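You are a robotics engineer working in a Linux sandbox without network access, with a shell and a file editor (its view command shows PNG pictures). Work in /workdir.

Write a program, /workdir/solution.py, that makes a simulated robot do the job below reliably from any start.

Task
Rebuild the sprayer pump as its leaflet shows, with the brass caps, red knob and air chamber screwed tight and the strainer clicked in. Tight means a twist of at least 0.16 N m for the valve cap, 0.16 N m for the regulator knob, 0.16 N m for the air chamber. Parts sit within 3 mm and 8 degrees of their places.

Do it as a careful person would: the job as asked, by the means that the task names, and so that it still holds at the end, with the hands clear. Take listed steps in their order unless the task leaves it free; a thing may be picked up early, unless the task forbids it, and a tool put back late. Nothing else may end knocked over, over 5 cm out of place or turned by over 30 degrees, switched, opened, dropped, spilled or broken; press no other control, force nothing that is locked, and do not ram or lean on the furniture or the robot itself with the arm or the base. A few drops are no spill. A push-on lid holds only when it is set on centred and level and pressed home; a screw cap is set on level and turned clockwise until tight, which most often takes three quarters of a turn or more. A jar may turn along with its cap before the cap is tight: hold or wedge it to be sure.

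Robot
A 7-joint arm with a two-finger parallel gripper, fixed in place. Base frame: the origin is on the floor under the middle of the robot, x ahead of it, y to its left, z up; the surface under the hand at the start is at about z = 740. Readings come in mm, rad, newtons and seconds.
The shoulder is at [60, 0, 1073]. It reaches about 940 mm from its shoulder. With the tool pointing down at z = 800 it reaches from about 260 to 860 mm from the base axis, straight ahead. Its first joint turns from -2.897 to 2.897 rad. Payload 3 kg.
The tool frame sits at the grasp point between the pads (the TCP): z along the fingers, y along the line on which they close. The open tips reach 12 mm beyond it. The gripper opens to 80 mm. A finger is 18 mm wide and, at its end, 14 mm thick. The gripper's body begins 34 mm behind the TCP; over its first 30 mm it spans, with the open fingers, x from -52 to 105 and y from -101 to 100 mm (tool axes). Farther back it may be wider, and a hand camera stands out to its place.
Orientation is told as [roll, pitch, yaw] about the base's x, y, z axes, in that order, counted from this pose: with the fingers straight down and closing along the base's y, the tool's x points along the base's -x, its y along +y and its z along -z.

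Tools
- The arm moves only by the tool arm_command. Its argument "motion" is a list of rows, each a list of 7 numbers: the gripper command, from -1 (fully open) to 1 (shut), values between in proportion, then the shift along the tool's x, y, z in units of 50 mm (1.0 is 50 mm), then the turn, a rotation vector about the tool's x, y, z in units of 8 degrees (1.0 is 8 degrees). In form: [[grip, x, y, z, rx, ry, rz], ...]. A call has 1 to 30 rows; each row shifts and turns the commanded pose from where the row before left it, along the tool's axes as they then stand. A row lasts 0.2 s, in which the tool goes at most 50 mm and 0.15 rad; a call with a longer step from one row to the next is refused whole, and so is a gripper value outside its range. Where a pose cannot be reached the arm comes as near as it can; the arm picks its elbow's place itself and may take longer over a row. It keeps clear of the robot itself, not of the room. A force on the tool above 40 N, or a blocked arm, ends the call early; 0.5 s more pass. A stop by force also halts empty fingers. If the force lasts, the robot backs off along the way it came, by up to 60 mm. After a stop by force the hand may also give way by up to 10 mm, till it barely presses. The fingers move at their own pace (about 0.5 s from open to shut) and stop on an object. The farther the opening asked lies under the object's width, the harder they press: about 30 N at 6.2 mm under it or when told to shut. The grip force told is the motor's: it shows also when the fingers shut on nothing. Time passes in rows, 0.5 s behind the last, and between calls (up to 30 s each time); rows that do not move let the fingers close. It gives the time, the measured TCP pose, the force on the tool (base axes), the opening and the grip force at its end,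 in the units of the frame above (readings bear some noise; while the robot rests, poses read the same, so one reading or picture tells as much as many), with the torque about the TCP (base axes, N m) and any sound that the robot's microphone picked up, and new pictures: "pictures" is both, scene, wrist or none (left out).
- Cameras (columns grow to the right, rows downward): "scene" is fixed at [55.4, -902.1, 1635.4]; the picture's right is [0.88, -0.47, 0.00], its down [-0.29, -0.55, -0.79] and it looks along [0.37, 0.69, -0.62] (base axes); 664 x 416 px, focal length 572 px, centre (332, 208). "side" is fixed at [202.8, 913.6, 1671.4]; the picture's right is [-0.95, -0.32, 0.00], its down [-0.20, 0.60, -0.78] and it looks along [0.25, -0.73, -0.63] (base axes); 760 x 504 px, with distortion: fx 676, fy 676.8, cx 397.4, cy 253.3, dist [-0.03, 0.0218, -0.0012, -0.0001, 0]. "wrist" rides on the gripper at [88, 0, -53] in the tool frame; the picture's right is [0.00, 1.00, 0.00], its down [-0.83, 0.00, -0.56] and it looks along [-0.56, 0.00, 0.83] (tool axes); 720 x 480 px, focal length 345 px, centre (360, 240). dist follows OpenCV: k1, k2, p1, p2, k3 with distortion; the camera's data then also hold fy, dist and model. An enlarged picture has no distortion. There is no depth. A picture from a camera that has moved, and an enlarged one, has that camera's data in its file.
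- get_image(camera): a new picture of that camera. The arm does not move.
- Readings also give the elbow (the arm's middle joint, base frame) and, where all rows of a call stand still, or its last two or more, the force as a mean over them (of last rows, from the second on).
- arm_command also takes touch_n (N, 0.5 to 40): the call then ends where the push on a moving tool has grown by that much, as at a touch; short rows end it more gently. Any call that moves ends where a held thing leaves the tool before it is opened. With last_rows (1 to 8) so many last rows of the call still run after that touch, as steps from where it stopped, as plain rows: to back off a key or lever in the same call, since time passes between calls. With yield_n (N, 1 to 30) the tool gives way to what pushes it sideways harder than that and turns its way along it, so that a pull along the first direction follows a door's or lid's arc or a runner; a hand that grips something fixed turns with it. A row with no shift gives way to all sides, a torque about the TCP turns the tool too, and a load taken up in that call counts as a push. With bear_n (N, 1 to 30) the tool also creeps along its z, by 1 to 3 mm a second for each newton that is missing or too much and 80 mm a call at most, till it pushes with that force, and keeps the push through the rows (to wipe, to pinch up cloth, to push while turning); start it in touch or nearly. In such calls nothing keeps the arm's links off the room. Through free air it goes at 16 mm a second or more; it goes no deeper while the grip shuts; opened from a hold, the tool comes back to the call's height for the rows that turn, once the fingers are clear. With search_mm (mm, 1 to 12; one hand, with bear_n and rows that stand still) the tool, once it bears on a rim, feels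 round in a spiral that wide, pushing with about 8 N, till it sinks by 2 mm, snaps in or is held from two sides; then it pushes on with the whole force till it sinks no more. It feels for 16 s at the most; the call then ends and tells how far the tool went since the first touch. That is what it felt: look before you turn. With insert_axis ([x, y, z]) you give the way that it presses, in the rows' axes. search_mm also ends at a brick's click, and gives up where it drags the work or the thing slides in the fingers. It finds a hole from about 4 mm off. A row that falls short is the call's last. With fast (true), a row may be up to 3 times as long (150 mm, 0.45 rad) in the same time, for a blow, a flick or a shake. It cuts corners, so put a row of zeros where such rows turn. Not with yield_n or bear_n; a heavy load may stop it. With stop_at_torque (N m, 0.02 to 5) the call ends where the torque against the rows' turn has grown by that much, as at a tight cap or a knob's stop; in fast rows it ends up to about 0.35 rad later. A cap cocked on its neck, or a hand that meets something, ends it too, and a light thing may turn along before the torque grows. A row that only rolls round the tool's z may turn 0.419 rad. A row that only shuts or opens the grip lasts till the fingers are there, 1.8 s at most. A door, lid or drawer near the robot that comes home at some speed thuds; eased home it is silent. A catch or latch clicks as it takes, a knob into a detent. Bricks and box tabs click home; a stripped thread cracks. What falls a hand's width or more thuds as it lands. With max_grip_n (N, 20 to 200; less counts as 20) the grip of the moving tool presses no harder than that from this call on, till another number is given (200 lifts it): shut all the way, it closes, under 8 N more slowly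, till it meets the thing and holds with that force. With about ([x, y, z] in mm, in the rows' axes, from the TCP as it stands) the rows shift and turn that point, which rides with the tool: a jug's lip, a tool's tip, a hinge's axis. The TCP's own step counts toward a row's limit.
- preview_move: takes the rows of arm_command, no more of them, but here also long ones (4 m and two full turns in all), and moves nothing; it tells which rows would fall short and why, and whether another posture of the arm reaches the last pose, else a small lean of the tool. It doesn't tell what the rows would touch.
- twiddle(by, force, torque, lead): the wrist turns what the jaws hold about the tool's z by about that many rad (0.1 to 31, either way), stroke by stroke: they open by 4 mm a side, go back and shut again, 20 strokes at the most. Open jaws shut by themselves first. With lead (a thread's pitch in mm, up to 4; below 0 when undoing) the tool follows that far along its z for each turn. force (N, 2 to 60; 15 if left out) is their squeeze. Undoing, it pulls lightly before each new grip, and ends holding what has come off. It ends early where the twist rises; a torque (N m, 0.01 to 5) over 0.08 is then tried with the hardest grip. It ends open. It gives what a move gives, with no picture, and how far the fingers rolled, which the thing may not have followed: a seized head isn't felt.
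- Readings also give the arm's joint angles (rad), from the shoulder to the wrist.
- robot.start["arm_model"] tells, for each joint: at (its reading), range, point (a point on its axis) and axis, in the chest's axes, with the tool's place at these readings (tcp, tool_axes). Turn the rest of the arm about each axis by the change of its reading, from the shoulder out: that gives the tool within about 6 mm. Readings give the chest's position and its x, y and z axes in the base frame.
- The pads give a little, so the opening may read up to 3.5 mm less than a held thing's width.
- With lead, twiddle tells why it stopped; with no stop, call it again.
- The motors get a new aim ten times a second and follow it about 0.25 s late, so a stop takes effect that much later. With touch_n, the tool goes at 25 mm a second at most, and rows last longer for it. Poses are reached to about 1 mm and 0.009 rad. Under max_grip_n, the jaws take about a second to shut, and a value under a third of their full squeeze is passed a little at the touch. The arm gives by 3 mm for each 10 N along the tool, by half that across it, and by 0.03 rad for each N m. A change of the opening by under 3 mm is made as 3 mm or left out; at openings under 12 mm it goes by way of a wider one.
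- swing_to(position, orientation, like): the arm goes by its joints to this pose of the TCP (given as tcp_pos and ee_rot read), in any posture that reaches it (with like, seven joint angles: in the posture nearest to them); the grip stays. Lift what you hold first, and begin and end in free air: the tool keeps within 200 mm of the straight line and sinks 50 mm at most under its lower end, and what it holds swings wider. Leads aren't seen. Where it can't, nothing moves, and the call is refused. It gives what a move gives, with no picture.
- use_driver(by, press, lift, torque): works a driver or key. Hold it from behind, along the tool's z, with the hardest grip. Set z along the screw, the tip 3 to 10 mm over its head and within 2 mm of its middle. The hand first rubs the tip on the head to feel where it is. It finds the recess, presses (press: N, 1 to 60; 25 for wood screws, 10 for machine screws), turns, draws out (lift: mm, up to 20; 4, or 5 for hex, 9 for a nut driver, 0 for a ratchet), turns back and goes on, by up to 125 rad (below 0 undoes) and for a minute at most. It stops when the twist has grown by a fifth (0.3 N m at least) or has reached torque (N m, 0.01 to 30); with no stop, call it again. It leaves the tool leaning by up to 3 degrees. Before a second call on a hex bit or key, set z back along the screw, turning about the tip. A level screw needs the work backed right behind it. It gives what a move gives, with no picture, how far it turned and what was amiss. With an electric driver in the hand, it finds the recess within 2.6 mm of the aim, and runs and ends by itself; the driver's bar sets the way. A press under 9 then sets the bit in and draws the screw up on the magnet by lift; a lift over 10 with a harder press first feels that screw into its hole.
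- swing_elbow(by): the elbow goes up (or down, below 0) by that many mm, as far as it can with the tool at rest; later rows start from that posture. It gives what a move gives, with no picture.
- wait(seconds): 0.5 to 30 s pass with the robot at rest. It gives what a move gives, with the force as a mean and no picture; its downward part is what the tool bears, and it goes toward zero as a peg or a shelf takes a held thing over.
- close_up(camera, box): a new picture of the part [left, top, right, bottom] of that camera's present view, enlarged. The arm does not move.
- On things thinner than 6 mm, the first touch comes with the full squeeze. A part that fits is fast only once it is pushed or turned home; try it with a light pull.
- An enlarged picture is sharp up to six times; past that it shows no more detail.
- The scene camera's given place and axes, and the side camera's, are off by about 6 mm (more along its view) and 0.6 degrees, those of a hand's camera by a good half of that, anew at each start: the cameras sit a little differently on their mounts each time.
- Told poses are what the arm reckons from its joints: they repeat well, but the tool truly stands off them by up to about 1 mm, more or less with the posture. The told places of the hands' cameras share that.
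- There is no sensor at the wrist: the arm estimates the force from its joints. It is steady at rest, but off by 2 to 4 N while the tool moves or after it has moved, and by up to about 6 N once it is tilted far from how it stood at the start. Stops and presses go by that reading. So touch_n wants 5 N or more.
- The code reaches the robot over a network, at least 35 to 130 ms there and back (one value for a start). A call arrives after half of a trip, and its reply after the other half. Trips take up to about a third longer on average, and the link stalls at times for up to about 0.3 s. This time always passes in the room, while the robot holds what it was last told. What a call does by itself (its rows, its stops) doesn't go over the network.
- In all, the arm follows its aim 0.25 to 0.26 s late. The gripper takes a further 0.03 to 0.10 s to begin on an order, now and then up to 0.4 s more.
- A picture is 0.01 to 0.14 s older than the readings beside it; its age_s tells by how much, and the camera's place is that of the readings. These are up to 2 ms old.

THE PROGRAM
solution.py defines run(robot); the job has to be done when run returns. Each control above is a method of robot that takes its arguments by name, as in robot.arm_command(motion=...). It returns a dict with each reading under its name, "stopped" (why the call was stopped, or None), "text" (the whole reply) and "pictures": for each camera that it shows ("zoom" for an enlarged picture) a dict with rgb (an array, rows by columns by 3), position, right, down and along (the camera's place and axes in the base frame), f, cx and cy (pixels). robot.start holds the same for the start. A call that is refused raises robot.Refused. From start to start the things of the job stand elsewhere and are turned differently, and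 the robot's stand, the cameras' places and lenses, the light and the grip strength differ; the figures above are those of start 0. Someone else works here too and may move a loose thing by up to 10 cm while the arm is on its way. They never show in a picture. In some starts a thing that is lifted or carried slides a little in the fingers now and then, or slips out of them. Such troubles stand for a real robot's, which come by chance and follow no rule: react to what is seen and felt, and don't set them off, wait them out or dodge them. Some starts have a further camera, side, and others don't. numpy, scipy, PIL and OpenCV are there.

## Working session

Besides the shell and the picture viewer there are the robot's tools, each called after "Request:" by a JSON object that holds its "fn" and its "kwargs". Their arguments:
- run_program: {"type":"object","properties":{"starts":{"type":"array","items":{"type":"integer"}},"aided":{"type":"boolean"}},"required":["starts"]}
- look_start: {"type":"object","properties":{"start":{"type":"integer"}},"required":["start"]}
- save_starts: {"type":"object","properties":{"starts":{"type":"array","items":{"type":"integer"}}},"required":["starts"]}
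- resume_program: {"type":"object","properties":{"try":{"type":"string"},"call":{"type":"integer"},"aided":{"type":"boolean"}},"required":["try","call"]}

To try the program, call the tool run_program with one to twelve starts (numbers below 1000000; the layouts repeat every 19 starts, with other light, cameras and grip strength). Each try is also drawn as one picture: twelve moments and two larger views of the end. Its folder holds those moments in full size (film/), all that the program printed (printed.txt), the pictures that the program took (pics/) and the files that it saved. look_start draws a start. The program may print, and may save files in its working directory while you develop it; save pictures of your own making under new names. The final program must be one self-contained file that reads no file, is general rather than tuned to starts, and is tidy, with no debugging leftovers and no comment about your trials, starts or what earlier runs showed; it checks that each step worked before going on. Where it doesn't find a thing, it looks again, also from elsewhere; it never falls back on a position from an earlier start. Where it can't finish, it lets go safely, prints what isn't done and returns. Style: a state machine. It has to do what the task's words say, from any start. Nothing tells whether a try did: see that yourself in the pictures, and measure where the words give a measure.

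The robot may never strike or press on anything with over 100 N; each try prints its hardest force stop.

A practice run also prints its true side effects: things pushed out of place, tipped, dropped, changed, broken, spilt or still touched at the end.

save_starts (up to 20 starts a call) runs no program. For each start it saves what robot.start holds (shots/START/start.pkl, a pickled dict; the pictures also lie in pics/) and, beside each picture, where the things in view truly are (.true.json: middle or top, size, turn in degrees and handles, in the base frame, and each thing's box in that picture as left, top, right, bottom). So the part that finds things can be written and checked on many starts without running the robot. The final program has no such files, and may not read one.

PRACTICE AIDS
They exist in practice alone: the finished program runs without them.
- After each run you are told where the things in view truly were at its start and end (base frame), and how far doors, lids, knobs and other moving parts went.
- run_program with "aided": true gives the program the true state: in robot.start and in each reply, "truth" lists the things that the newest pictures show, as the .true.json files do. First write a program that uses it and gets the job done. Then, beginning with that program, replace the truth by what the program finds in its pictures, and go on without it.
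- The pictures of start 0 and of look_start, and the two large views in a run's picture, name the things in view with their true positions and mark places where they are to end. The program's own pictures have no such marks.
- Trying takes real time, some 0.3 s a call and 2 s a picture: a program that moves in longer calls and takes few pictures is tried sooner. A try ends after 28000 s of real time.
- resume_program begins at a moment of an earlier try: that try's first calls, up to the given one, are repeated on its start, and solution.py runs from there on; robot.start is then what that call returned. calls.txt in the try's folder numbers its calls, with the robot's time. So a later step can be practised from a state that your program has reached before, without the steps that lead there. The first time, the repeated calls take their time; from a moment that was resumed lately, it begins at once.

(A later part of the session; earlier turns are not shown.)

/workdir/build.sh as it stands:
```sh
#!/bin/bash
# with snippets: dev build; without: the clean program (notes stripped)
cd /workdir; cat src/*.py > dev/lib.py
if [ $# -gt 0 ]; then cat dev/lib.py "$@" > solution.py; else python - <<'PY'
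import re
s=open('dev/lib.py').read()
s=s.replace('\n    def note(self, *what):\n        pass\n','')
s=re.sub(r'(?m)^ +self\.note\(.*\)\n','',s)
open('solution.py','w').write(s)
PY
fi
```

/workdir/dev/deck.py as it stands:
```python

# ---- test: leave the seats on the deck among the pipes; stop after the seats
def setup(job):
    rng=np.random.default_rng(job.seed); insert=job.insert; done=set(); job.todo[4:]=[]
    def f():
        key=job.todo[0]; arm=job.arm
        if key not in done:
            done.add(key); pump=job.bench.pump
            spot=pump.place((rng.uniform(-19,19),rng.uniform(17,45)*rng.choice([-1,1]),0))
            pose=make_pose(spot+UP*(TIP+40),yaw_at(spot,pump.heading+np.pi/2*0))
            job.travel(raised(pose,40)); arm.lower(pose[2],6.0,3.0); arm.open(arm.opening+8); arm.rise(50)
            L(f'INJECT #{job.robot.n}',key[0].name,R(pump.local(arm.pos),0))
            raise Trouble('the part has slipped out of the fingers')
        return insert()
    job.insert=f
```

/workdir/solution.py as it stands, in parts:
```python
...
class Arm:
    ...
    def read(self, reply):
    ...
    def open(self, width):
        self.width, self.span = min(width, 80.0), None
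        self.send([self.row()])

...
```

Request:
{"fn": "run_program", "kwargs": {"starts": [96,97,100], "aided": true}}

```text
start 96: the program ran to its end; ended at 671 s after 417 calls; force stops 0; side effects: none; picture: runs/042_start96/film.png
truly, at the start (base frame, mm): valve seat middle [771.0, -71.0, 744.0], turned -114.0 degrees; valve ball middle [563.0, -47.0, 748.0], turned -172.0 degrees; valve seat middle [419.0, 44.0, 744.0], turned 174.0 degrees; valve ball middle [589.0, 7.0, 748.0], turned -68.0 degrees; valve seat middle [530.0, 81.0, 744.0], turned -44.0 degrees; valve ball middle [751.0, 95.0, 748.0], turned -59.0 degrees; valve seat middle [542.0, 6.0, 744.0], turned -37.0 degrees; valve ball middle [790.0, 38.0, 748.0], turned -165.0 degrees; valve cage middle [855.0, 155.0, 751.0], turned -94.0 degrees; valve cage middle [474.0, 114.0, 751.0], turned 44.0 degrees; valve cage middle [680.0, 287.0, 751.0], turned 35.0 degrees; regulator plunger middle [572.0, 182.0, 754.0], turned -167.0 degrees; regulator spring middle [505.0, 237.0, 751.0], turned 53.0 degrees; sealing ring middle [680.0, -285.0, 757.0], turned -90.0 degrees; valve cap middle [509.0, -466.0, 751.0], turned 65.0 degrees; valve cap middle [543.0, -124.0, 751.0], turned -45.0 degrees
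truly, at the end (base frame, mm): valve seat middle [630.0, -110.0, 766.0], turned -119.0 degrees; valve ball middle [563.0, -47.0, 748.0], turned -172.0 degrees; valve seat middle [698.0, -38.0, 766.0], turned 122.0 degrees; valve ball middle [589.0, 7.0, 748.0], turned -68.0 degrees; valve seat middle [630.0, -46.0, 766.0], turned -47.0 degrees; valve ball middle [751.0, 95.0, 748.0], turned -59.0 degrees; valve seat middle [630.0, -174.0, 766.0], turned -99.0 degrees; valve ball middle [790.0, 38.0, 748.0], turned -165.0 degrees; valve cage middle [855.0, 155.0, 751.0], turned -94.0 degrees; valve cage middle [474.0, 114.0, 751.0], turned 44.0 degrees; valve cage middle [680.0, 287.0, 751.0], turned 35.0 degrees; regulator plunger middle [572.0, 182.0, 754.0], turned -167.0 degrees; regulator spring middle [505.0, 237.0, 751.0], turned 53.0 degrees; sealing ring middle [680.0, -285.0, 757.0], turned -90.0 degrees; valve cap middle [509.0, -466.0, 751.0], turned 65.0 degrees; valve cap middle [543.0, -124.0, 751.0], turned -45.0 degrees
insert: the part has slipped out of the fingers
insert: the part has slipped out of the fingers
the valve seat is not at its port
insert: the part has slipped out of the fingers
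the valve seat is not at its port
insert: the part has slipped out of the fingers
no valve seat seems within reach
no valve seat seems within reach
no valve seat seems within reach

start 97: the program ran to its end; ended at 792 s after 400 calls; force stops 0; side effects: none; picture: runs/042_start97/film.png
truly, at the start (base frame, mm): valve seat middle [721.0, 135.0, 744.0], turned 44.0 degrees; valve ball middle [674.0, 290.0, 748.0], turned -156.0 degrees; valve seat middle [446.0, 274.0, 744.0], turned 29.0 degrees; valve ball middle [596.0, 79.0, 748.0], turned -104.0 degrees; valve seat middle [784.0, -187.0, 744.0], turned 1.0 degrees; valve ball middle [789.0, 137.0, 748.0], turned -64.0 degrees; valve seat middle [781.0, 14.0, 744.0], turned -69.0 degrees; valve ball middle [510.0, -112.0, 748.0], turned -174.0 degrees; valve cage middle [794.0, 84.0, 751.0], turned -11.0 degrees; valve cage middle [523.0, 37.0, 751.0], turned -146.0 degrees; valve cage middle [750.0, 218.0, 751.0], turned -66.0 degrees; regulator plunger middle [469.0, -38.0, 754.0], turned -124.0 degrees; regulator spring middle [729.0, 342.0, 751.0], turned -114.0 degrees; sealing ring middle [680.0, -235.0, 757.0], turned -90.0 degrees; valve cap middle [539.0, -29.0, 751.0], turned -73.0 degrees; valve cap middle [578.0, -242.0, 751.0], turned 147.0 degrees
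truly, at the end (base frame, mm): valve seat middle [658.0, -133.0, 765.0], turned 19.0 degrees; valve ball middle [674.0, 290.0, 748.0], turned -156.0 degrees; valve seat middle [630.0, 4.0, 766.0], turned 29.0 degrees; valve ball middle [596.0, 79.0, 748.0], turned -104.0 degrees; valve seat middle [667.0, -112.0, 765.0], turned -116.0 degrees; valve ball middle [789.0, 137.0, 748.0], turned -64.0 degrees; valve seat middle [630.0, -60.0, 766.0], turned -76.0 degrees; valve ball middle [510.0, -112.0, 748.0], turned -174.0 degrees; valve cage middle [794.0, 84.0, 751.0], turned -11.0 degrees; valve cage middle [523.0, 37.0, 751.0], turned -146.0 degrees; valve cage middle [750.0, 218.0, 751.0], turned -66.0 degrees; regulator plunger middle [469.0, -38.0, 754.0], turned -124.0 degrees; regulator spring middle [729.0, 342.0, 751.0], turned -114.0 degrees; sealing ring middle [680.0, -235.0, 757.0], turned -90.0 degrees; valve cap middle [539.0, -29.0, 751.0], turned -73.0 degrees; valve cap middle [578.0, -242.0, 751.0], turned 147.0 degrees
insert: the part has slipped out of the fingers
insert: the part has slipped out of the fingers
the valve seat is not at its port
the valve seat is not home
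no valve seat seems within reach
no valve seat seems within reach
no valve seat seems within reach
no valve seat seems within reach
insert: the part has slipped out of the fingers
the valve seat is not at its port
the fingers hold no valve seat
the fingers hold no valve seat
no valve seat seems within reach
the fingers hold no valve seat
the fingers hold no valve seat
the fingers hold no valve seat

start 100: the program ran to its end; ended at 831 s after 477 calls; force stops 0; side effects: none; picture: runs/042_start100/film.png
truly, at the start (base frame, mm): valve seat middle [780.0, -282.0, 744.0], turned -59.0 degrees; valve ball middle [763.0, 67.0, 748.0], turned 72.0 degrees; valve seat middle [723.0, 21.0, 744.0], turned 82.0 degrees; valve ball middle [606.0, 179.0, 748.0], turned 167.0 degrees; valve seat middle [568.0, -332.0, 744.0], turned 83.0 degrees; valve ball middle [779.0, -102.0, 748.0], turned -4.0 degrees; valve seat middle [539.0, -108.0, 744.0], turned -130.0 degrees; valve ball middle [735.0, -360.0, 748.0], turned -168.0 degrees; valve cage middle [803.0, 179.0, 751.0], turned -177.0 degrees; valve cage middle [793.0, -230.0, 751.0], turned 64.0 degrees; valve cage middle [863.0, 76.0, 751.0], turned 132.0 degrees; regulator plunger middle [785.0, -161.0, 754.0], turned 134.0 degrees; regulator spring middle [931.0, 146.0, 751.0], turned 134.0 degrees; sealing ring middle [680.0, -385.0, 757.0], turned -90.0 degrees; valve cap middle [455.0, -397.0, 751.0], turned -150.0 degrees; valve cap middle [477.0, -230.0, 751.0], turned 87.0 degrees
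truly, at the end (base frame, mm): valve seat middle [630.0, -210.0, 766.0], turned -58.0 degrees; valve ball middle [763.0, 67.0, 748.0], turned 72.0 degrees; valve seat middle [698.0, -138.0, 766.0], turned 81.0 degrees; valve ball middle [606.0, 179.0, 748.0], turned 167.0 degrees; valve seat middle [630.0, -274.0, 766.0], turned 66.0 degrees; valve ball middle [779.0, -102.0, 748.0], turned -4.0 degrees; valve seat middle [630.0, -146.0, 766.0], turned -132.0 degrees; valve ball middle [735.0, -360.0, 748.0], turned -168.0 degrees; valve cage middle [803.0, 179.0, 751.0], turned -177.0 degrees; valve cage middle [793.0, -230.0, 751.0], turned 64.0 degrees; valve cage middle [863.0, 76.0, 751.0], turned 132.0 degrees; regulator plunger middle [785.0, -161.0, 754.0], turned 134.0 degrees; regulator spring middle [931.0, 146.0, 751.0], turned 134.0 degrees; sealing ring middle [680.0, -385.0, 757.0], turned -90.0 degrees; valve cap middle [455.0, -397.0, 751.0], turned -150.0 degrees; valve cap middle [477.0, -230.0, 751.0], turned 87.0 degrees
insert: the part has slipped out of the fingers
the valve seat is not at its port
insert: the part has slipped out of the fingers
the valve seat is not at its port
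insert: the part has slipped out of the fingers
no valve seat seems within reach
no valve seat seems within reach
no valve seat seems within reach
no valve seat seems within reach
no valve seat seems within reach
no valve seat seems within reach
no valve seat seems within reach
insert: the part has slipped out of the fingers
```

```bash
cd /workdir && for s in 96 97 100; do echo == $s; grep -E '^!!|END|INJECT|search|plan|landed|seized|force|top|dragged|#.*arm_command' runs/042_start$s/log.txt | grep -v 'touch\|not at its port\|slipped' | cut -c1-120 | head -48; done
```

```text
== 96
INJECT #51 valve seat [-1.0,30.0,101.0]
INJECT #106 valve seat [-7.0,27.0,102.0]
180s #128 seat search (3427,[-4,26,27]) truth[([107,39,4],0),([1,31,25],0),([-9,22,31],43)]
180s #128 seat plan NONE
195s #132 seat on top z792.5 o0.0 F[-0.0,-1.0,5.0]
199s #133 seat dragged z790.9 o0.0 F[-1.0,-3.0,7.0]
218s #146 seat search (3339,[-5,47,28]) truth[([107,39,4],0),([-0,47,25],0),([-9,47,34],15)]
218s #146 seat plan at[-5.0,47.0,36.0] y-0.2 p0.0 w21 o29
236s #152 seat landed -2.5 depth 2.4 z773.1 o29.1 F[-1.0,1.0,1.0]
241s #155 seat seized z792.4 o21.1 F[0.0,-1.0,-1.0]
INJECT #220 valve seat [-10.0,-29.0,101.0]
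366s #242 seat search (1710,[11,-28,26]) truth[([-155,45,4],0),([11,-29,25],0)]
366s #242 seat plan NONE
383s #247 seat on top z781.8 o0.0 F[1.0,-1.0,3.0]
386s #248 seat dragged z781.8 o0.0 F[1.0,2.0,7.0]
406s #261 seat search (1610,[4,-50,26]) truth[([-155,45,4],0),([5,-51,25],0)]
406s #261 seat plan at[4.0,-51.0,37.0] y-0.2 p0.0 w21 o29
423s #267 seat landed -3.7 depth 2.6 z772.9 o29.4 F[-0.0,1.0,2.0]
428s #270 seat seized z792.3 o20.8 F[-1.0,0.0,-1.0]
INJECT #324 valve seat [6.0,-19.0,101.0]
!! 330 no valve seat seems within reach
!! 334 no valve seat seems within reach
!! 337 no valve seat seems within reach
558s #348 seat search (1616,[7,-27,26]) truth[([7,-27,25],0)]
558s #348 seat plan at[2.0,-32.0,38.0] y-2.4 p0.5 w21 o25
575s #353 seat on top z781.9 o0.0 F[-0.0,0.0,4.0]
578s #354 seat dragged z782.0 o0.0 F[3.0,2.0,8.0]
598s #367 seat search (1602,[2,-53,26]) truth[([2,-54,25],0)]
598s #367 seat plan at[2.0,-53.0,37.0] y-0.2 p0.0 w21 o29
615s #373 seat landed -3.9 depth 2.6 z772.9 o29.4 F[0.0,1.0,2.0]
620s #376 seat seized z791.7 o21.1 F[1.0,0.0,-0.0]
END 0
== 97
INJECT #50 valve seat [-15.0,-41.0,109.0]
INJECT #104 valve seat [-17.0,21.0,109.0]
!! 148 the valve seat is not home
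!! 157 no valve seat seems within reach
!! 162 no valve seat seems within reach
!! 166 no valve seat seems within reach
!! 169 no valve seat seems within reach
345s #180 seat search (1879,[8,45,25]) truth[]
345s #180 seat plan at[4.0,45.0,36.0] y0.2 p0.0 w21 o29
362s #185 seat on top z782.2 o0.0 F[-1.0,1.0,5.0]
363s #186 seat dragged z782.3 o0.0 F[2.0,-0.0,7.0]
383s #199 seat search (1876,[7,47,25]) truth[]
383s #199 seat plan at[3.0,47.0,36.0] y0.1 p0.0 w21 o29
401s #205 seat landed -2.7 depth 0.5 z773.5 o28.8 F[-1.0,1.0,1.0]
406s #208 seat seized z793.4 o21.2 F[-1.0,1.0,-2.0]
INJECT #235 valve seat [-11.0,-29.0,102.0]
474s #254 seat search (3074,[-10,-31,27]) truth[([-12,-42,25],0),([-9,-26,31],143)]
474s #254 seat plan NONE
488s #258 seat on top z792.0 o0.0 F[-1.0,1.0,3.0]
491s #259 seat dragged z791.3 o0.0 F[-1.0,4.0,7.0]
511s #272 seat search (3070,[1,-44,27]) truth[([-4,-53,25],0),([3,-41,31],138)]
511s #272 seat plan at[0.0,-45.0,35.0] y-0.1 p0.0 w26 o31
526s #276 seat on top z792.0 o0.0 F[0.0,1.0,-0.0]
528s #277 seat dragged z782.3 o0.0 F[-1.0,5.0,7.0]
548s #290 seat search (1865,[10,-33,26]) truth[([-4,-58,25],0),([10,-33,25],180)]
548s #290 seat plan at[0.0,-36.0,38.0] y0.1 p-0.2 w22 o26
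565s #295 seat on top z782.2 o0.0 F[-2.0,2.0,4.0]
568s #296 seat dragged z782.3 o0.0 F[2.0,5.0,7.0]
588s #309 seat search (2309,[1,-56,26]) truth[([-6,-73,25],0),([3,-52,25],180)]
588s #309 seat plan at[1.0,-57.0,37.0] y-0.1 p0.0 w27 o35
606s #314 seat landed 5.7 depth -8.5 z782.5 o35.2 F[0.0,2.0,1.0]
!! 314 the fingers hold no valve seat
626s #328 seat search (2281,[1,-56,26]) truth[([-6,-73,25],0),([3,-52,25],180)]
626s #328 seat plan at[1.0,-57.0,37.0] y-0.1 p0.0 w27 o35
643s #333 seat landed 5.9 depth -8.5 z782.5 o35.2 F[-1.0,1.0,-0.0]
!! 333 the fingers hold no valve seat
!! 341 no valve seat seems within reach
695s #352 seat search (2329,[1,-56,26]) truth[([-6,-73,25],0),([3,-52,25],180)]
695s #352 seat plan at[1.0,-57.0,37.0] y-0.1 p0.0 w27 o35
712s #357 seat landed 5.9 depth -8.5 z782.5 o34.4 F[-0.0,1.0,1.0]
!! 357 the fingers hold no valve seat
732s #371 seat search (2307,[1,-56,26]) truth[([-6,-73,25],0),([3,-52,25],180)]
732s #371 seat plan at[1.0,-57.0,37.0] y-0.1 p0.0 w27 o35
749s #376 seat landed 5.6 depth -8.3 z782.3 o35.2 F[-1.0,2.0,1.0]
!! 376 the fingers hold no valve seat
770s #390 seat search (2309,[1,-56,26]) truth[([-6,-73,25],0),([3,-52,25],180)]
770s #390 seat plan at[1.0,-57.0,37.0] y-0.1 p0.0 w27 o35
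786s #395 seat landed 5.8 depth -8.5 z782.5 o35.2 F[-1.0,3.0,1.0]
== 100
INJECT #50 valve seat [2.0,43.0,102.0]
122s #72 seat search (1881,[3,43,26]) truth[([115,-72,4],0),([2,44,25],0),([-97,-122,4],0),([-126,102,4],0)]
122s #72 seat plan at[3.0,44.0,37.0] y0.2 p0.0 w21 o29
138s #77 seat on top z782.9 o0.0 F[1.0,-0.0,2.0]
140s #78 seat dragged z782.6 o0.0 F[3.0,-3.0,7.0]
160s #91 seat search (1827,[2,55,26]) truth[([115,-72,4],0),([1,56,25],0),([-97,-122,4],0),([-126,102,4],0)]
160s #91 seat plan at[2.0,55.0,34.0] y0.0 p0.0 w21 o26
178s #97 seat landed -0.5 depth 1.8 z773.7 o26.2 F[2.0,3.0,-2.0]
182s #100 seat seized z793.6 o20.6 F[3.0,0.0,-2.0]
INJECT #158 valve seat [-16.0,-40.0,110.0]
INJECT #220 valve seat [5.0,29.0,101.0]
!! 226 no valve seat seems within reach
!! 230 no valve seat seems within reach
!! 233 no valve seat seems within reach
425s #244 seat search (2181,[4,30,26]) truth[([-1,-38,25],0),([3,31,25],0)]
425s #244 seat plan at[-0.0,34.0,35.0] y-0.7 p0.2 w21 o25
442s #249 seat on top z783.0 o0.0 F[2.0,1.0,2.0]
445s #250 seat dragged z782.8 o0.0 F[4.0,-2.0,5.0]
464s #263 seat search (1862,[1,54,26]) truth[([-1,-38,25],0),([-0,55,25],0)]
464s #263 seat plan at[1.0,55.0,34.0] y0.0 p0.0 w21 o26
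482s #269 seat landed -0.4 depth 1.8 z773.7 o26.2 F[2.0,1.0,-3.0]
487s #272 seat seized z793.9 o20.8 F[2.0,1.0,-3.0]
!! 314 no valve seat seems within reach
!! 318 no valve seat seems within reach
!! 321 no valve seat seems within reach
!! 324 no valve seat seems within reach
600s #335 seat search (1599,[0,-37,25]) truth[([-1,-38,25],0)]
600s #335 seat plan at[0.0,-38.0,36.0] y-0.1 p0.0 w21 o26
616s #340 seat on top z782.7 o0.0 F[0.0,1.0,2.0]
619s #341 seat dragged z782.7 o0.0 F[2.0,4.0,6.0]
638s #354 seat search (1674,[2,-55,26]) truth[([1,-56,25],0)]
638s #354 seat plan at[2.0,-55.0,37.0] y-0.2 p0.0 w21 o29
656s #360 seat landed -2.9 depth 1.6 z773.9 o28.8 F[1.0,1.0,-2.0]
661s #363 seat seized z793.9 o21.0 F[2.0,1.0,-4.0]
INJECT #390 valve seat [-8.0,35.0,102.0]
717s #404 seat search (1817,[-8,33,26]) truth[([-9,33,25],0)]
717s #404 seat plan NONE
733s #409 seat on top z782.6 o0.0 F[2.0,2.0,-1.0]
736s #410 seat dragged z782.6 o0.0 F[0.0,-3.0,7.0]
756s #423 seat search (1870,[-0,53,26]) truth[([-1,54,25],0)]
756s #423 seat plan at[3.0,55.0,34.0] y0.4 p0.0 w21 o26
774s #429 seat landed -0.3 depth 1.7 z773.8 o26.2 F[0.0,-2.0,-1.0]
778s #432 seat seized z793.9 o20.6 F[2.0,0.0,-3.0]
END 0
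```

```bash
cd /workdir; ./build.sh dev/log.py dev/inject.py; python -c "import ast;ast.parse(open('solution.py').read())"
```

```text
(no output)
```

Request:
{"fn": "run_program", "kwargs": {"starts": [96,97,100,95,98], "aided": true}}

```text
start 96: the program ran to its end; ended at 2367 s after 1308 calls; force stops 0; side effects: none; picture: runs/043_start96/film.png
truly, at the start (base frame, mm): valve seat middle [771.0, -71.0, 744.0], turned -114.0 degrees; valve ball middle [563.0, -47.0, 748.0], turned -172.0 degrees; valve seat middle [419.0, 44.0, 744.0], turned 174.0 degrees; valve ball middle [589.0, 7.0, 748.0], turned -68.0 degrees; valve seat middle [530.0, 81.0, 744.0], turned -44.0 degrees; valve ball middle [751.0, 95.0, 748.0], turned -59.0 degrees; valve seat middle [542.0, 6.0, 744.0], turned -37.0 degrees; valve ball middle [790.0, 38.0, 748.0], turned -165.0 degrees; valve cage middle [855.0, 155.0, 751.0], turned -94.0 degrees; valve cage middle [474.0, 114.0, 751.0], turned 44.0 degrees; valve cage middle [680.0, 287.0, 751.0], turned 35.0 degrees; regulator plunger middle [572.0, 182.0, 754.0], turned -167.0 degrees; regulator spring middle [505.0, 237.0, 751.0], turned 53.0 degrees; sealing ring middle [680.0, -285.0, 757.0], turned -90.0 degrees; valve cap middle [509.0, -466.0, 751.0], turned 65.0 degrees; valve cap middle [543.0, -124.0, 751.0], turned -45.0 degrees
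truly, at the end (base frame, mm): valve seat middle [698.0, -38.0, 766.0], turned -127.0 degrees; valve ball middle [630.0, -46.0, 776.0], turned -156.0 degrees; valve seat middle [630.0, -46.0, 766.0], turned 172.0 degrees; valve ball middle [698.0, -38.0, 776.0], turned -63.0 degrees; valve seat middle [630.0, -110.0, 766.0], turned -45.0 degrees; valve ball middle [630.0, -174.0, 776.0], turned -57.0 degrees; valve seat middle [630.0, -174.0, 766.0], turned -46.0 degrees; valve ball middle [630.0, -110.0, 776.0], turned -168.0 degrees; valve cage middle [630.0, -110.0, 782.0], turned -98.0 degrees; valve cage middle [630.0, -46.0, 782.0], turned 44.0 degrees; valve cage middle [631.0, -174.0, 782.0], turned 58.0 degrees; regulator plunger middle [697.0, -38.0, 798.0], turned -171.0 degrees; regulator spring middle [697.0, -39.0, 805.0], turned 52.0 degrees; sealing ring middle [686.0, -141.0, 773.0], turned -73.0 degrees; valve cap middle [630.0, -110.0, 786.0], turned 71.0 degrees; valve cap middle [630.0, -174.0, 786.0], turned -78.0 degrees
insert: the part has slipped out of the fingers
the valve cage is not at its port
insert: the part has slipped out of the fingers
insert: the part has slipped out of the fingers
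insert: the part has slipped out of the fingers
the fingers hold no sealing ring
the fingers hold no sealing ring
the fingers hold no sealing ring
choose: no sealing ring is in sight
the sealing ring is not home
the fingers hold no sealing ring
the fingers hold no sealing ring
the fingers hold no sealing ring
choose: no sealing ring is in sight
the sealing ring is not home
the fingers hold no sealing ring
the fingers hold no sealing ring
the fingers hold no sealing ring
choose: no sealing ring is in sight

start 97: the program ran to its end; ended at 3104 s after 1720 calls; force stops 1, the hardest at 40 N; side effects: none; picture: runs/043_start97/film.png
truly, at the start (base frame, mm): valve seat middle [721.0, 135.0, 744.0], turned 44.0 degrees; valve ball middle [674.0, 290.0, 748.0], turned -156.0 degrees; valve seat middle [446.0, 274.0, 744.0], turned 29.0 degrees; valve ball middle [596.0, 79.0, 748.0], turned -104.0 degrees; valve seat middle [784.0, -187.0, 744.0], turned 1.0 degrees; valve ball middle [789.0, 137.0, 748.0], turned -64.0 degrees; valve seat middle [781.0, 14.0, 744.0], turned -69.0 degrees; valve ball middle [510.0, -112.0, 748.0], turned -174.0 degrees; valve cage middle [794.0, 84.0, 751.0], turned -11.0 degrees; valve cage middle [523.0, 37.0, 751.0], turned -146.0 degrees; valve cage middle [750.0, 218.0, 751.0], turned -66.0 degrees; regulator plunger middle [469.0, -38.0, 754.0], turned -124.0 degrees; regulator spring middle [729.0, 342.0, 751.0], turned -114.0 degrees; sealing ring middle [680.0, -235.0, 757.0], turned -90.0 degrees; valve cap middle [539.0, -29.0, 751.0], turned -73.0 degrees; valve cap middle [578.0, -242.0, 751.0], turned 147.0 degrees
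truly, at the end (base frame, mm): valve seat middle [630.0, -124.0, 766.0], turned -62.0 degrees; valve ball middle [630.0, 4.0, 776.0], turned -161.0 degrees; valve seat middle [630.0, 4.0, 766.0], turned 31.0 degrees; valve ball middle [630.0, -60.0, 776.0], turned -106.0 degrees; valve seat middle [698.0, 12.0, 766.0], turned 15.0 degrees; valve ball middle [698.0, 12.0, 776.0], turned -65.0 degrees; valve seat middle [630.0, -60.0, 766.0], turned -63.0 degrees; valve ball middle [630.0, -124.0, 776.0], turned -174.0 degrees; valve cage middle [630.0, 4.0, 782.0], turned -16.0 degrees; valve cage middle [630.0, -60.0, 782.0], turned -146.0 degrees; valve cage middle [630.0, -124.0, 782.0], turned -170.0 degrees; regulator plunger middle [698.0, 13.0, 798.0], turned -134.0 degrees; regulator spring middle [698.0, 13.0, 805.0], turned 51.0 degrees; sealing ring middle [657.0, -177.0, 747.0], turned 101.0 degrees; valve cap middle [630.0, 4.0, 786.0], turned -67.0 degrees; valve cap middle [630.0, -60.0, 786.0], turned 137.0 degrees
insert: the part has slipped out of the fingers
the valve seat is not at its port
insert: the part has slipped out of the fingers
the valve seat is not at its port
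pick: the fingers have met something
pick: the fingers have met something
pick: the fingers have met something
pick: the fingers have met something
the fingers hold no valve seat
no valve seat seems within reach
no valve seat seems within reach
no valve seat seems within reach
no valve seat seems within reach
insert: the part has slipped out of the fingers
the valve cage is not at its port
choose: no valve cage is in sight
the valve cage is not at its port
choose: no valve cage is in sight
the valve cage is not at its port
the valve cage seems to have been moved
insert: the part has slipped out of the fingers
the regulator spring is not where it was
pick: the fingers hold no regulator spring
insert: the part has slipped out of the fingers
the fingers hold no sealing ring
the fingers hold no sealing ring
the fingers hold no sealing ring
no sealing ring seems within reach
the fingers hold no sealing ring
the fingers hold no sealing ring
the fingers hold no sealing ring
no sealing ring seems within reach
the fingers hold no sealing ring
the fingers hold no sealing ring
the fingers hold no sealing ring
no sealing ring seems within reach
the fingers hold no sealing ring
the fingers hold no sealing ring
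the fingers hold no sealing ring
no sealing ring seems within reach

start 100: the program ran to its end; ended at 2239 s after 1243 calls; force stops 1, the hardest at 40 N; side effects: none; picture: runs/043_start100/film.png
truly, at the start (base frame, mm): valve seat middle [780.0, -282.0, 744.0], turned -59.0 degrees; valve ball middle [763.0, 67.0, 748.0], turned 72.0 degrees; valve seat middle [723.0, 21.0, 744.0], turned 82.0 degrees; valve ball middle [606.0, 179.0, 748.0], turned 167.0 degrees; valve seat middle [568.0, -332.0, 744.0], turned 83.0 degrees; valve ball middle [779.0, -102.0, 748.0], turned -4.0 degrees; valve seat middle [539.0, -108.0, 744.0], turned -130.0 degrees; valve ball middle [735.0, -360.0, 748.0], turned -168.0 degrees; valve cage middle [803.0, 179.0, 751.0], turned -177.0 degrees; valve cage middle [793.0, -230.0, 751.0], turned 64.0 degrees; valve cage middle [863.0, 76.0, 751.0], turned 132.0 degrees; regulator plunger middle [785.0, -161.0, 754.0], turned 134.0 degrees; regulator spring middle [931.0, 146.0, 751.0], turned 134.0 degrees; sealing ring middle [680.0, -385.0, 757.0], turned -90.0 degrees; valve cap middle [455.0, -397.0, 751.0], turned -150.0 degrees; valve cap middle [477.0, -230.0, 751.0], turned 87.0 degrees
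truly, at the end (base frame, mm): valve seat middle [630.0, -210.0, 766.0], turned -67.0 degrees; valve ball middle [630.0, -274.0, 776.0], turned 71.0 degrees; valve seat middle [630.0, -146.0, 766.0], turned 75.0 degrees; valve ball middle [698.0, -139.0, 776.0], turned -147.0 degrees; valve seat middle [698.0, -139.0, 766.0], turned -175.0 degrees; valve ball middle [630.0, -210.0, 776.0], turned -26.0 degrees; valve seat middle [630.0, -274.0, 766.0], turned -141.0 degrees; valve ball middle [630.0, -146.0, 776.0], turned -159.0 degrees; valve cage middle [630.0, -210.0, 782.0], turned -180.0 degrees; valve cage middle [630.0, -146.0, 782.0], turned 67.0 degrees; valve cage middle [631.0, -274.0, 782.0], turned 121.0 degrees; regulator plunger middle [698.0, -137.0, 798.0], turned 131.0 degrees; regulator spring middle [698.0, -136.0, 805.0], turned 100.0 degrees; sealing ring middle [695.0, -279.0, 795.0], turned -117.0 degrees; valve cap middle [630.0, -274.0, 786.0], turned -147.0 degrees; valve cap middle [630.0, -210.0, 786.0], turned 86.0 degrees
insert: the part has slipped out of the fingers
no valve seat seems within reach
no valve seat seems within reach
no valve seat seems within reach
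insert: the part has slipped out of the fingers
choose: no sealing ring is in sight
the sealing ring is not at its port
choose: no sealing ring is in sight
the sealing ring is not at its port
choose: no sealing ring is in sight
the sealing ring is not at its port
choose: no sealing ring is in sight
the sealing ring is not at its port
choose: no sealing ring is in sight
the sealing ring is not at its port
choose: no sealing ring is in sight

start 95: the program ran to its end; ended at 2398 s after 1363 calls; force stops 0; side effects: none; picture: runs/043_start95/film.png
truly, at the start (base frame, mm): valve seat middle [767.0, -125.0, 744.0], turned 46.0 degrees; valve ball middle [550.0, 207.0, 748.0], turned 165.0 degrees; valve seat middle [826.0, 132.0, 744.0], turned 154.0 degrees; valve ball middle [587.0, 209.0, 748.0], turned -107.0 degrees; valve seat middle [747.0, -66.0, 744.0], turned 153.0 degrees; valve ball middle [572.0, 274.0, 748.0], turned -109.0 degrees; valve seat middle [775.0, 20.0, 744.0], turned -170.0 degrees; valve ball middle [541.0, 237.0, 748.0], turned -92.0 degrees; valve cage middle [421.0, 131.0, 751.0], turned 94.0 degrees; valve cage middle [700.0, 39.0, 751.0], turned 45.0 degrees; valve cage middle [410.0, -8.0, 751.0], turned -4.0 degrees; regulator plunger middle [779.0, 258.0, 754.0], turned -142.0 degrees; regulator spring middle [777.0, 125.0, 751.0], turned 44.0 degrees; sealing ring middle [680.0, -285.0, 757.0], turned -90.0 degrees; valve cap middle [491.0, -37.0, 751.0], turned -106.0 degrees; valve cap middle [774.0, -218.0, 751.0], turned -17.0 degrees
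truly, at the end (base frame, mm): valve seat middle [630.0, -46.0, 766.0], turned 37.0 degrees; valve ball middle [698.0, -38.0, 776.0], turned 150.0 degrees; valve seat middle [630.0, -174.0, 766.0], turned 145.0 degrees; valve ball middle [630.0, -46.0, 776.0], turned -116.0 degrees; valve seat middle [630.0, -110.0, 766.0], turned 148.0 degrees; valve ball middle [630.0, -110.0, 776.0], turned -104.0 degrees; valve seat middle [698.0, -38.0, 766.0], turned 163.0 degrees; valve ball middle [630.0, -174.0, 776.0], turned -151.0 degrees; valve cage middle [631.0, -110.0, 782.0], turned 93.0 degrees; valve cage middle [630.0, -46.0, 782.0], turned 37.0 degrees; valve cage middle [629.0, -174.0, 782.0], turned -27.0 degrees; regulator plunger middle [699.0, -39.0, 798.0], turned -149.0 degrees; regulator spring middle [699.0, -39.0, 805.0], turned 46.0 degrees; sealing ring middle [694.0, -182.0, 795.0], turned -82.0 degrees; valve cap middle [630.0, -110.0, 786.0], turned -80.0 degrees; valve cap middle [630.0, -46.0, 786.0], turned -15.0 degrees
insert: the part has slipped out of the fingers
the valve seat is not at its port
insert: the part has slipped out of the fingers
insert: the part has slipped out of the fingers
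insert: the part has slipped out of the fingers
pick: the fingers hold no regulator knob
insert: the part has slipped out of the fingers
choose: no sealing ring is in sight
the sealing ring is not at its port
choose: no sealing ring is in sight
the sealing ring is not at its port
choose: no sealing ring is in sight
the sealing ring is not at its port
choose: no sealing ring is in sight
the sealing ring is not at its port
choose: no sealing ring is in sight
the sealing ring is not at its port
choose: no sealing ring is in sight

start 98: the program ran to its end; ended at 1311 s after 864 calls; force stops 0; side effects: none; picture: runs/043_start98/film.png
truly, at the start (base frame, mm): valve seat middle [773.0, 160.0, 744.0], turned 31.0 degrees; valve ball middle [815.0, 173.0, 748.0], turned -99.0 degrees; valve seat middle [504.0, 234.0, 744.0], turned 92.0 degrees; valve ball middle [581.0, 80.0, 748.0], turned 84.0 degrees; valve seat middle [729.0, 104.0, 744.0], turned -14.0 degrees; valve ball middle [753.0, 208.0, 748.0], turned -89.0 degrees; valve seat middle [745.0, 2.0, 744.0], turned 7.0 degrees; valve ball middle [595.0, 196.0, 748.0], turned 127.0 degrees; valve cage middle [852.0, 282.0, 751.0], turned 21.0 degrees; valve cage middle [421.0, 200.0, 751.0], turned -167.0 degrees; valve cage middle [528.0, 39.0, 751.0], turned 25.0 degrees; regulator plunger middle [460.0, -66.0, 754.0], turned -89.0 degrees; regulator spring middle [617.0, 310.0, 751.0], turned -137.0 degrees; sealing ring middle [680.0, -235.0, 757.0], turned -90.0 degrees; valve cap middle [786.0, -121.0, 751.0], turned 120.0 degrees; valve cap middle [857.0, -309.0, 751.0], turned -4.0 degrees
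truly, at the end (base frame, mm): valve seat middle [698.0, 12.0, 766.0], turned 13.0 degrees; valve ball middle [698.0, 12.0, 776.0], turned -124.0 degrees; valve seat middle [590.0, -21.0, 744.0], turned 135.0 degrees; valve ball middle [630.0, -124.0, 776.0], turned 96.0 degrees; valve seat middle [630.0, 4.0, 766.0], turned -24.0 degrees; valve ball middle [630.0, 4.0, 776.0], turned -9.0 degrees; valve seat middle [630.0, -124.0, 766.0], turned 11.0 degrees; valve ball middle [630.0, -60.0, 770.0], turned 121.0 degrees; valve cage middle [545.0, -64.0, 751.0], turned 12.0 degrees; valve cage middle [630.0, -60.0, 773.0], turned -175.0 degrees; valve cage middle [630.0, 4.0, 782.0], turned 22.0 degrees; regulator plunger middle [460.0, -66.0, 754.0], turned -89.0 degrees; regulator spring middle [617.0, 310.0, 751.0], turned -137.0 degrees; sealing ring middle [680.0, -235.0, 757.0], turned -90.0 degrees; valve cap middle [786.0, -121.0, 751.0], turned 120.0 degrees; valve cap middle [857.0, -309.0, 751.0], turned -4.0 degrees
insert: the part has slipped out of the fingers
insert: the part has slipped out of the fingers
insert: the part has slipped out of the fingers
no valve seat seems within reach
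no valve seat seems within reach
no valve seat seems within reach
no valve seat seems within reach
the valve cage is not at its port
insert: the valve cage does not go in
insert: the valve cage does not go in
insert: the valve cage does not go in
insert: the valve cage does not go in
insert: the valve cage does not go in
insert: the valve cage does not go in
insert: the valve cage does not go in
insert: the valve cage does not go in
insert: the valve cage does not go in
insert: the valve cage does not go in
```

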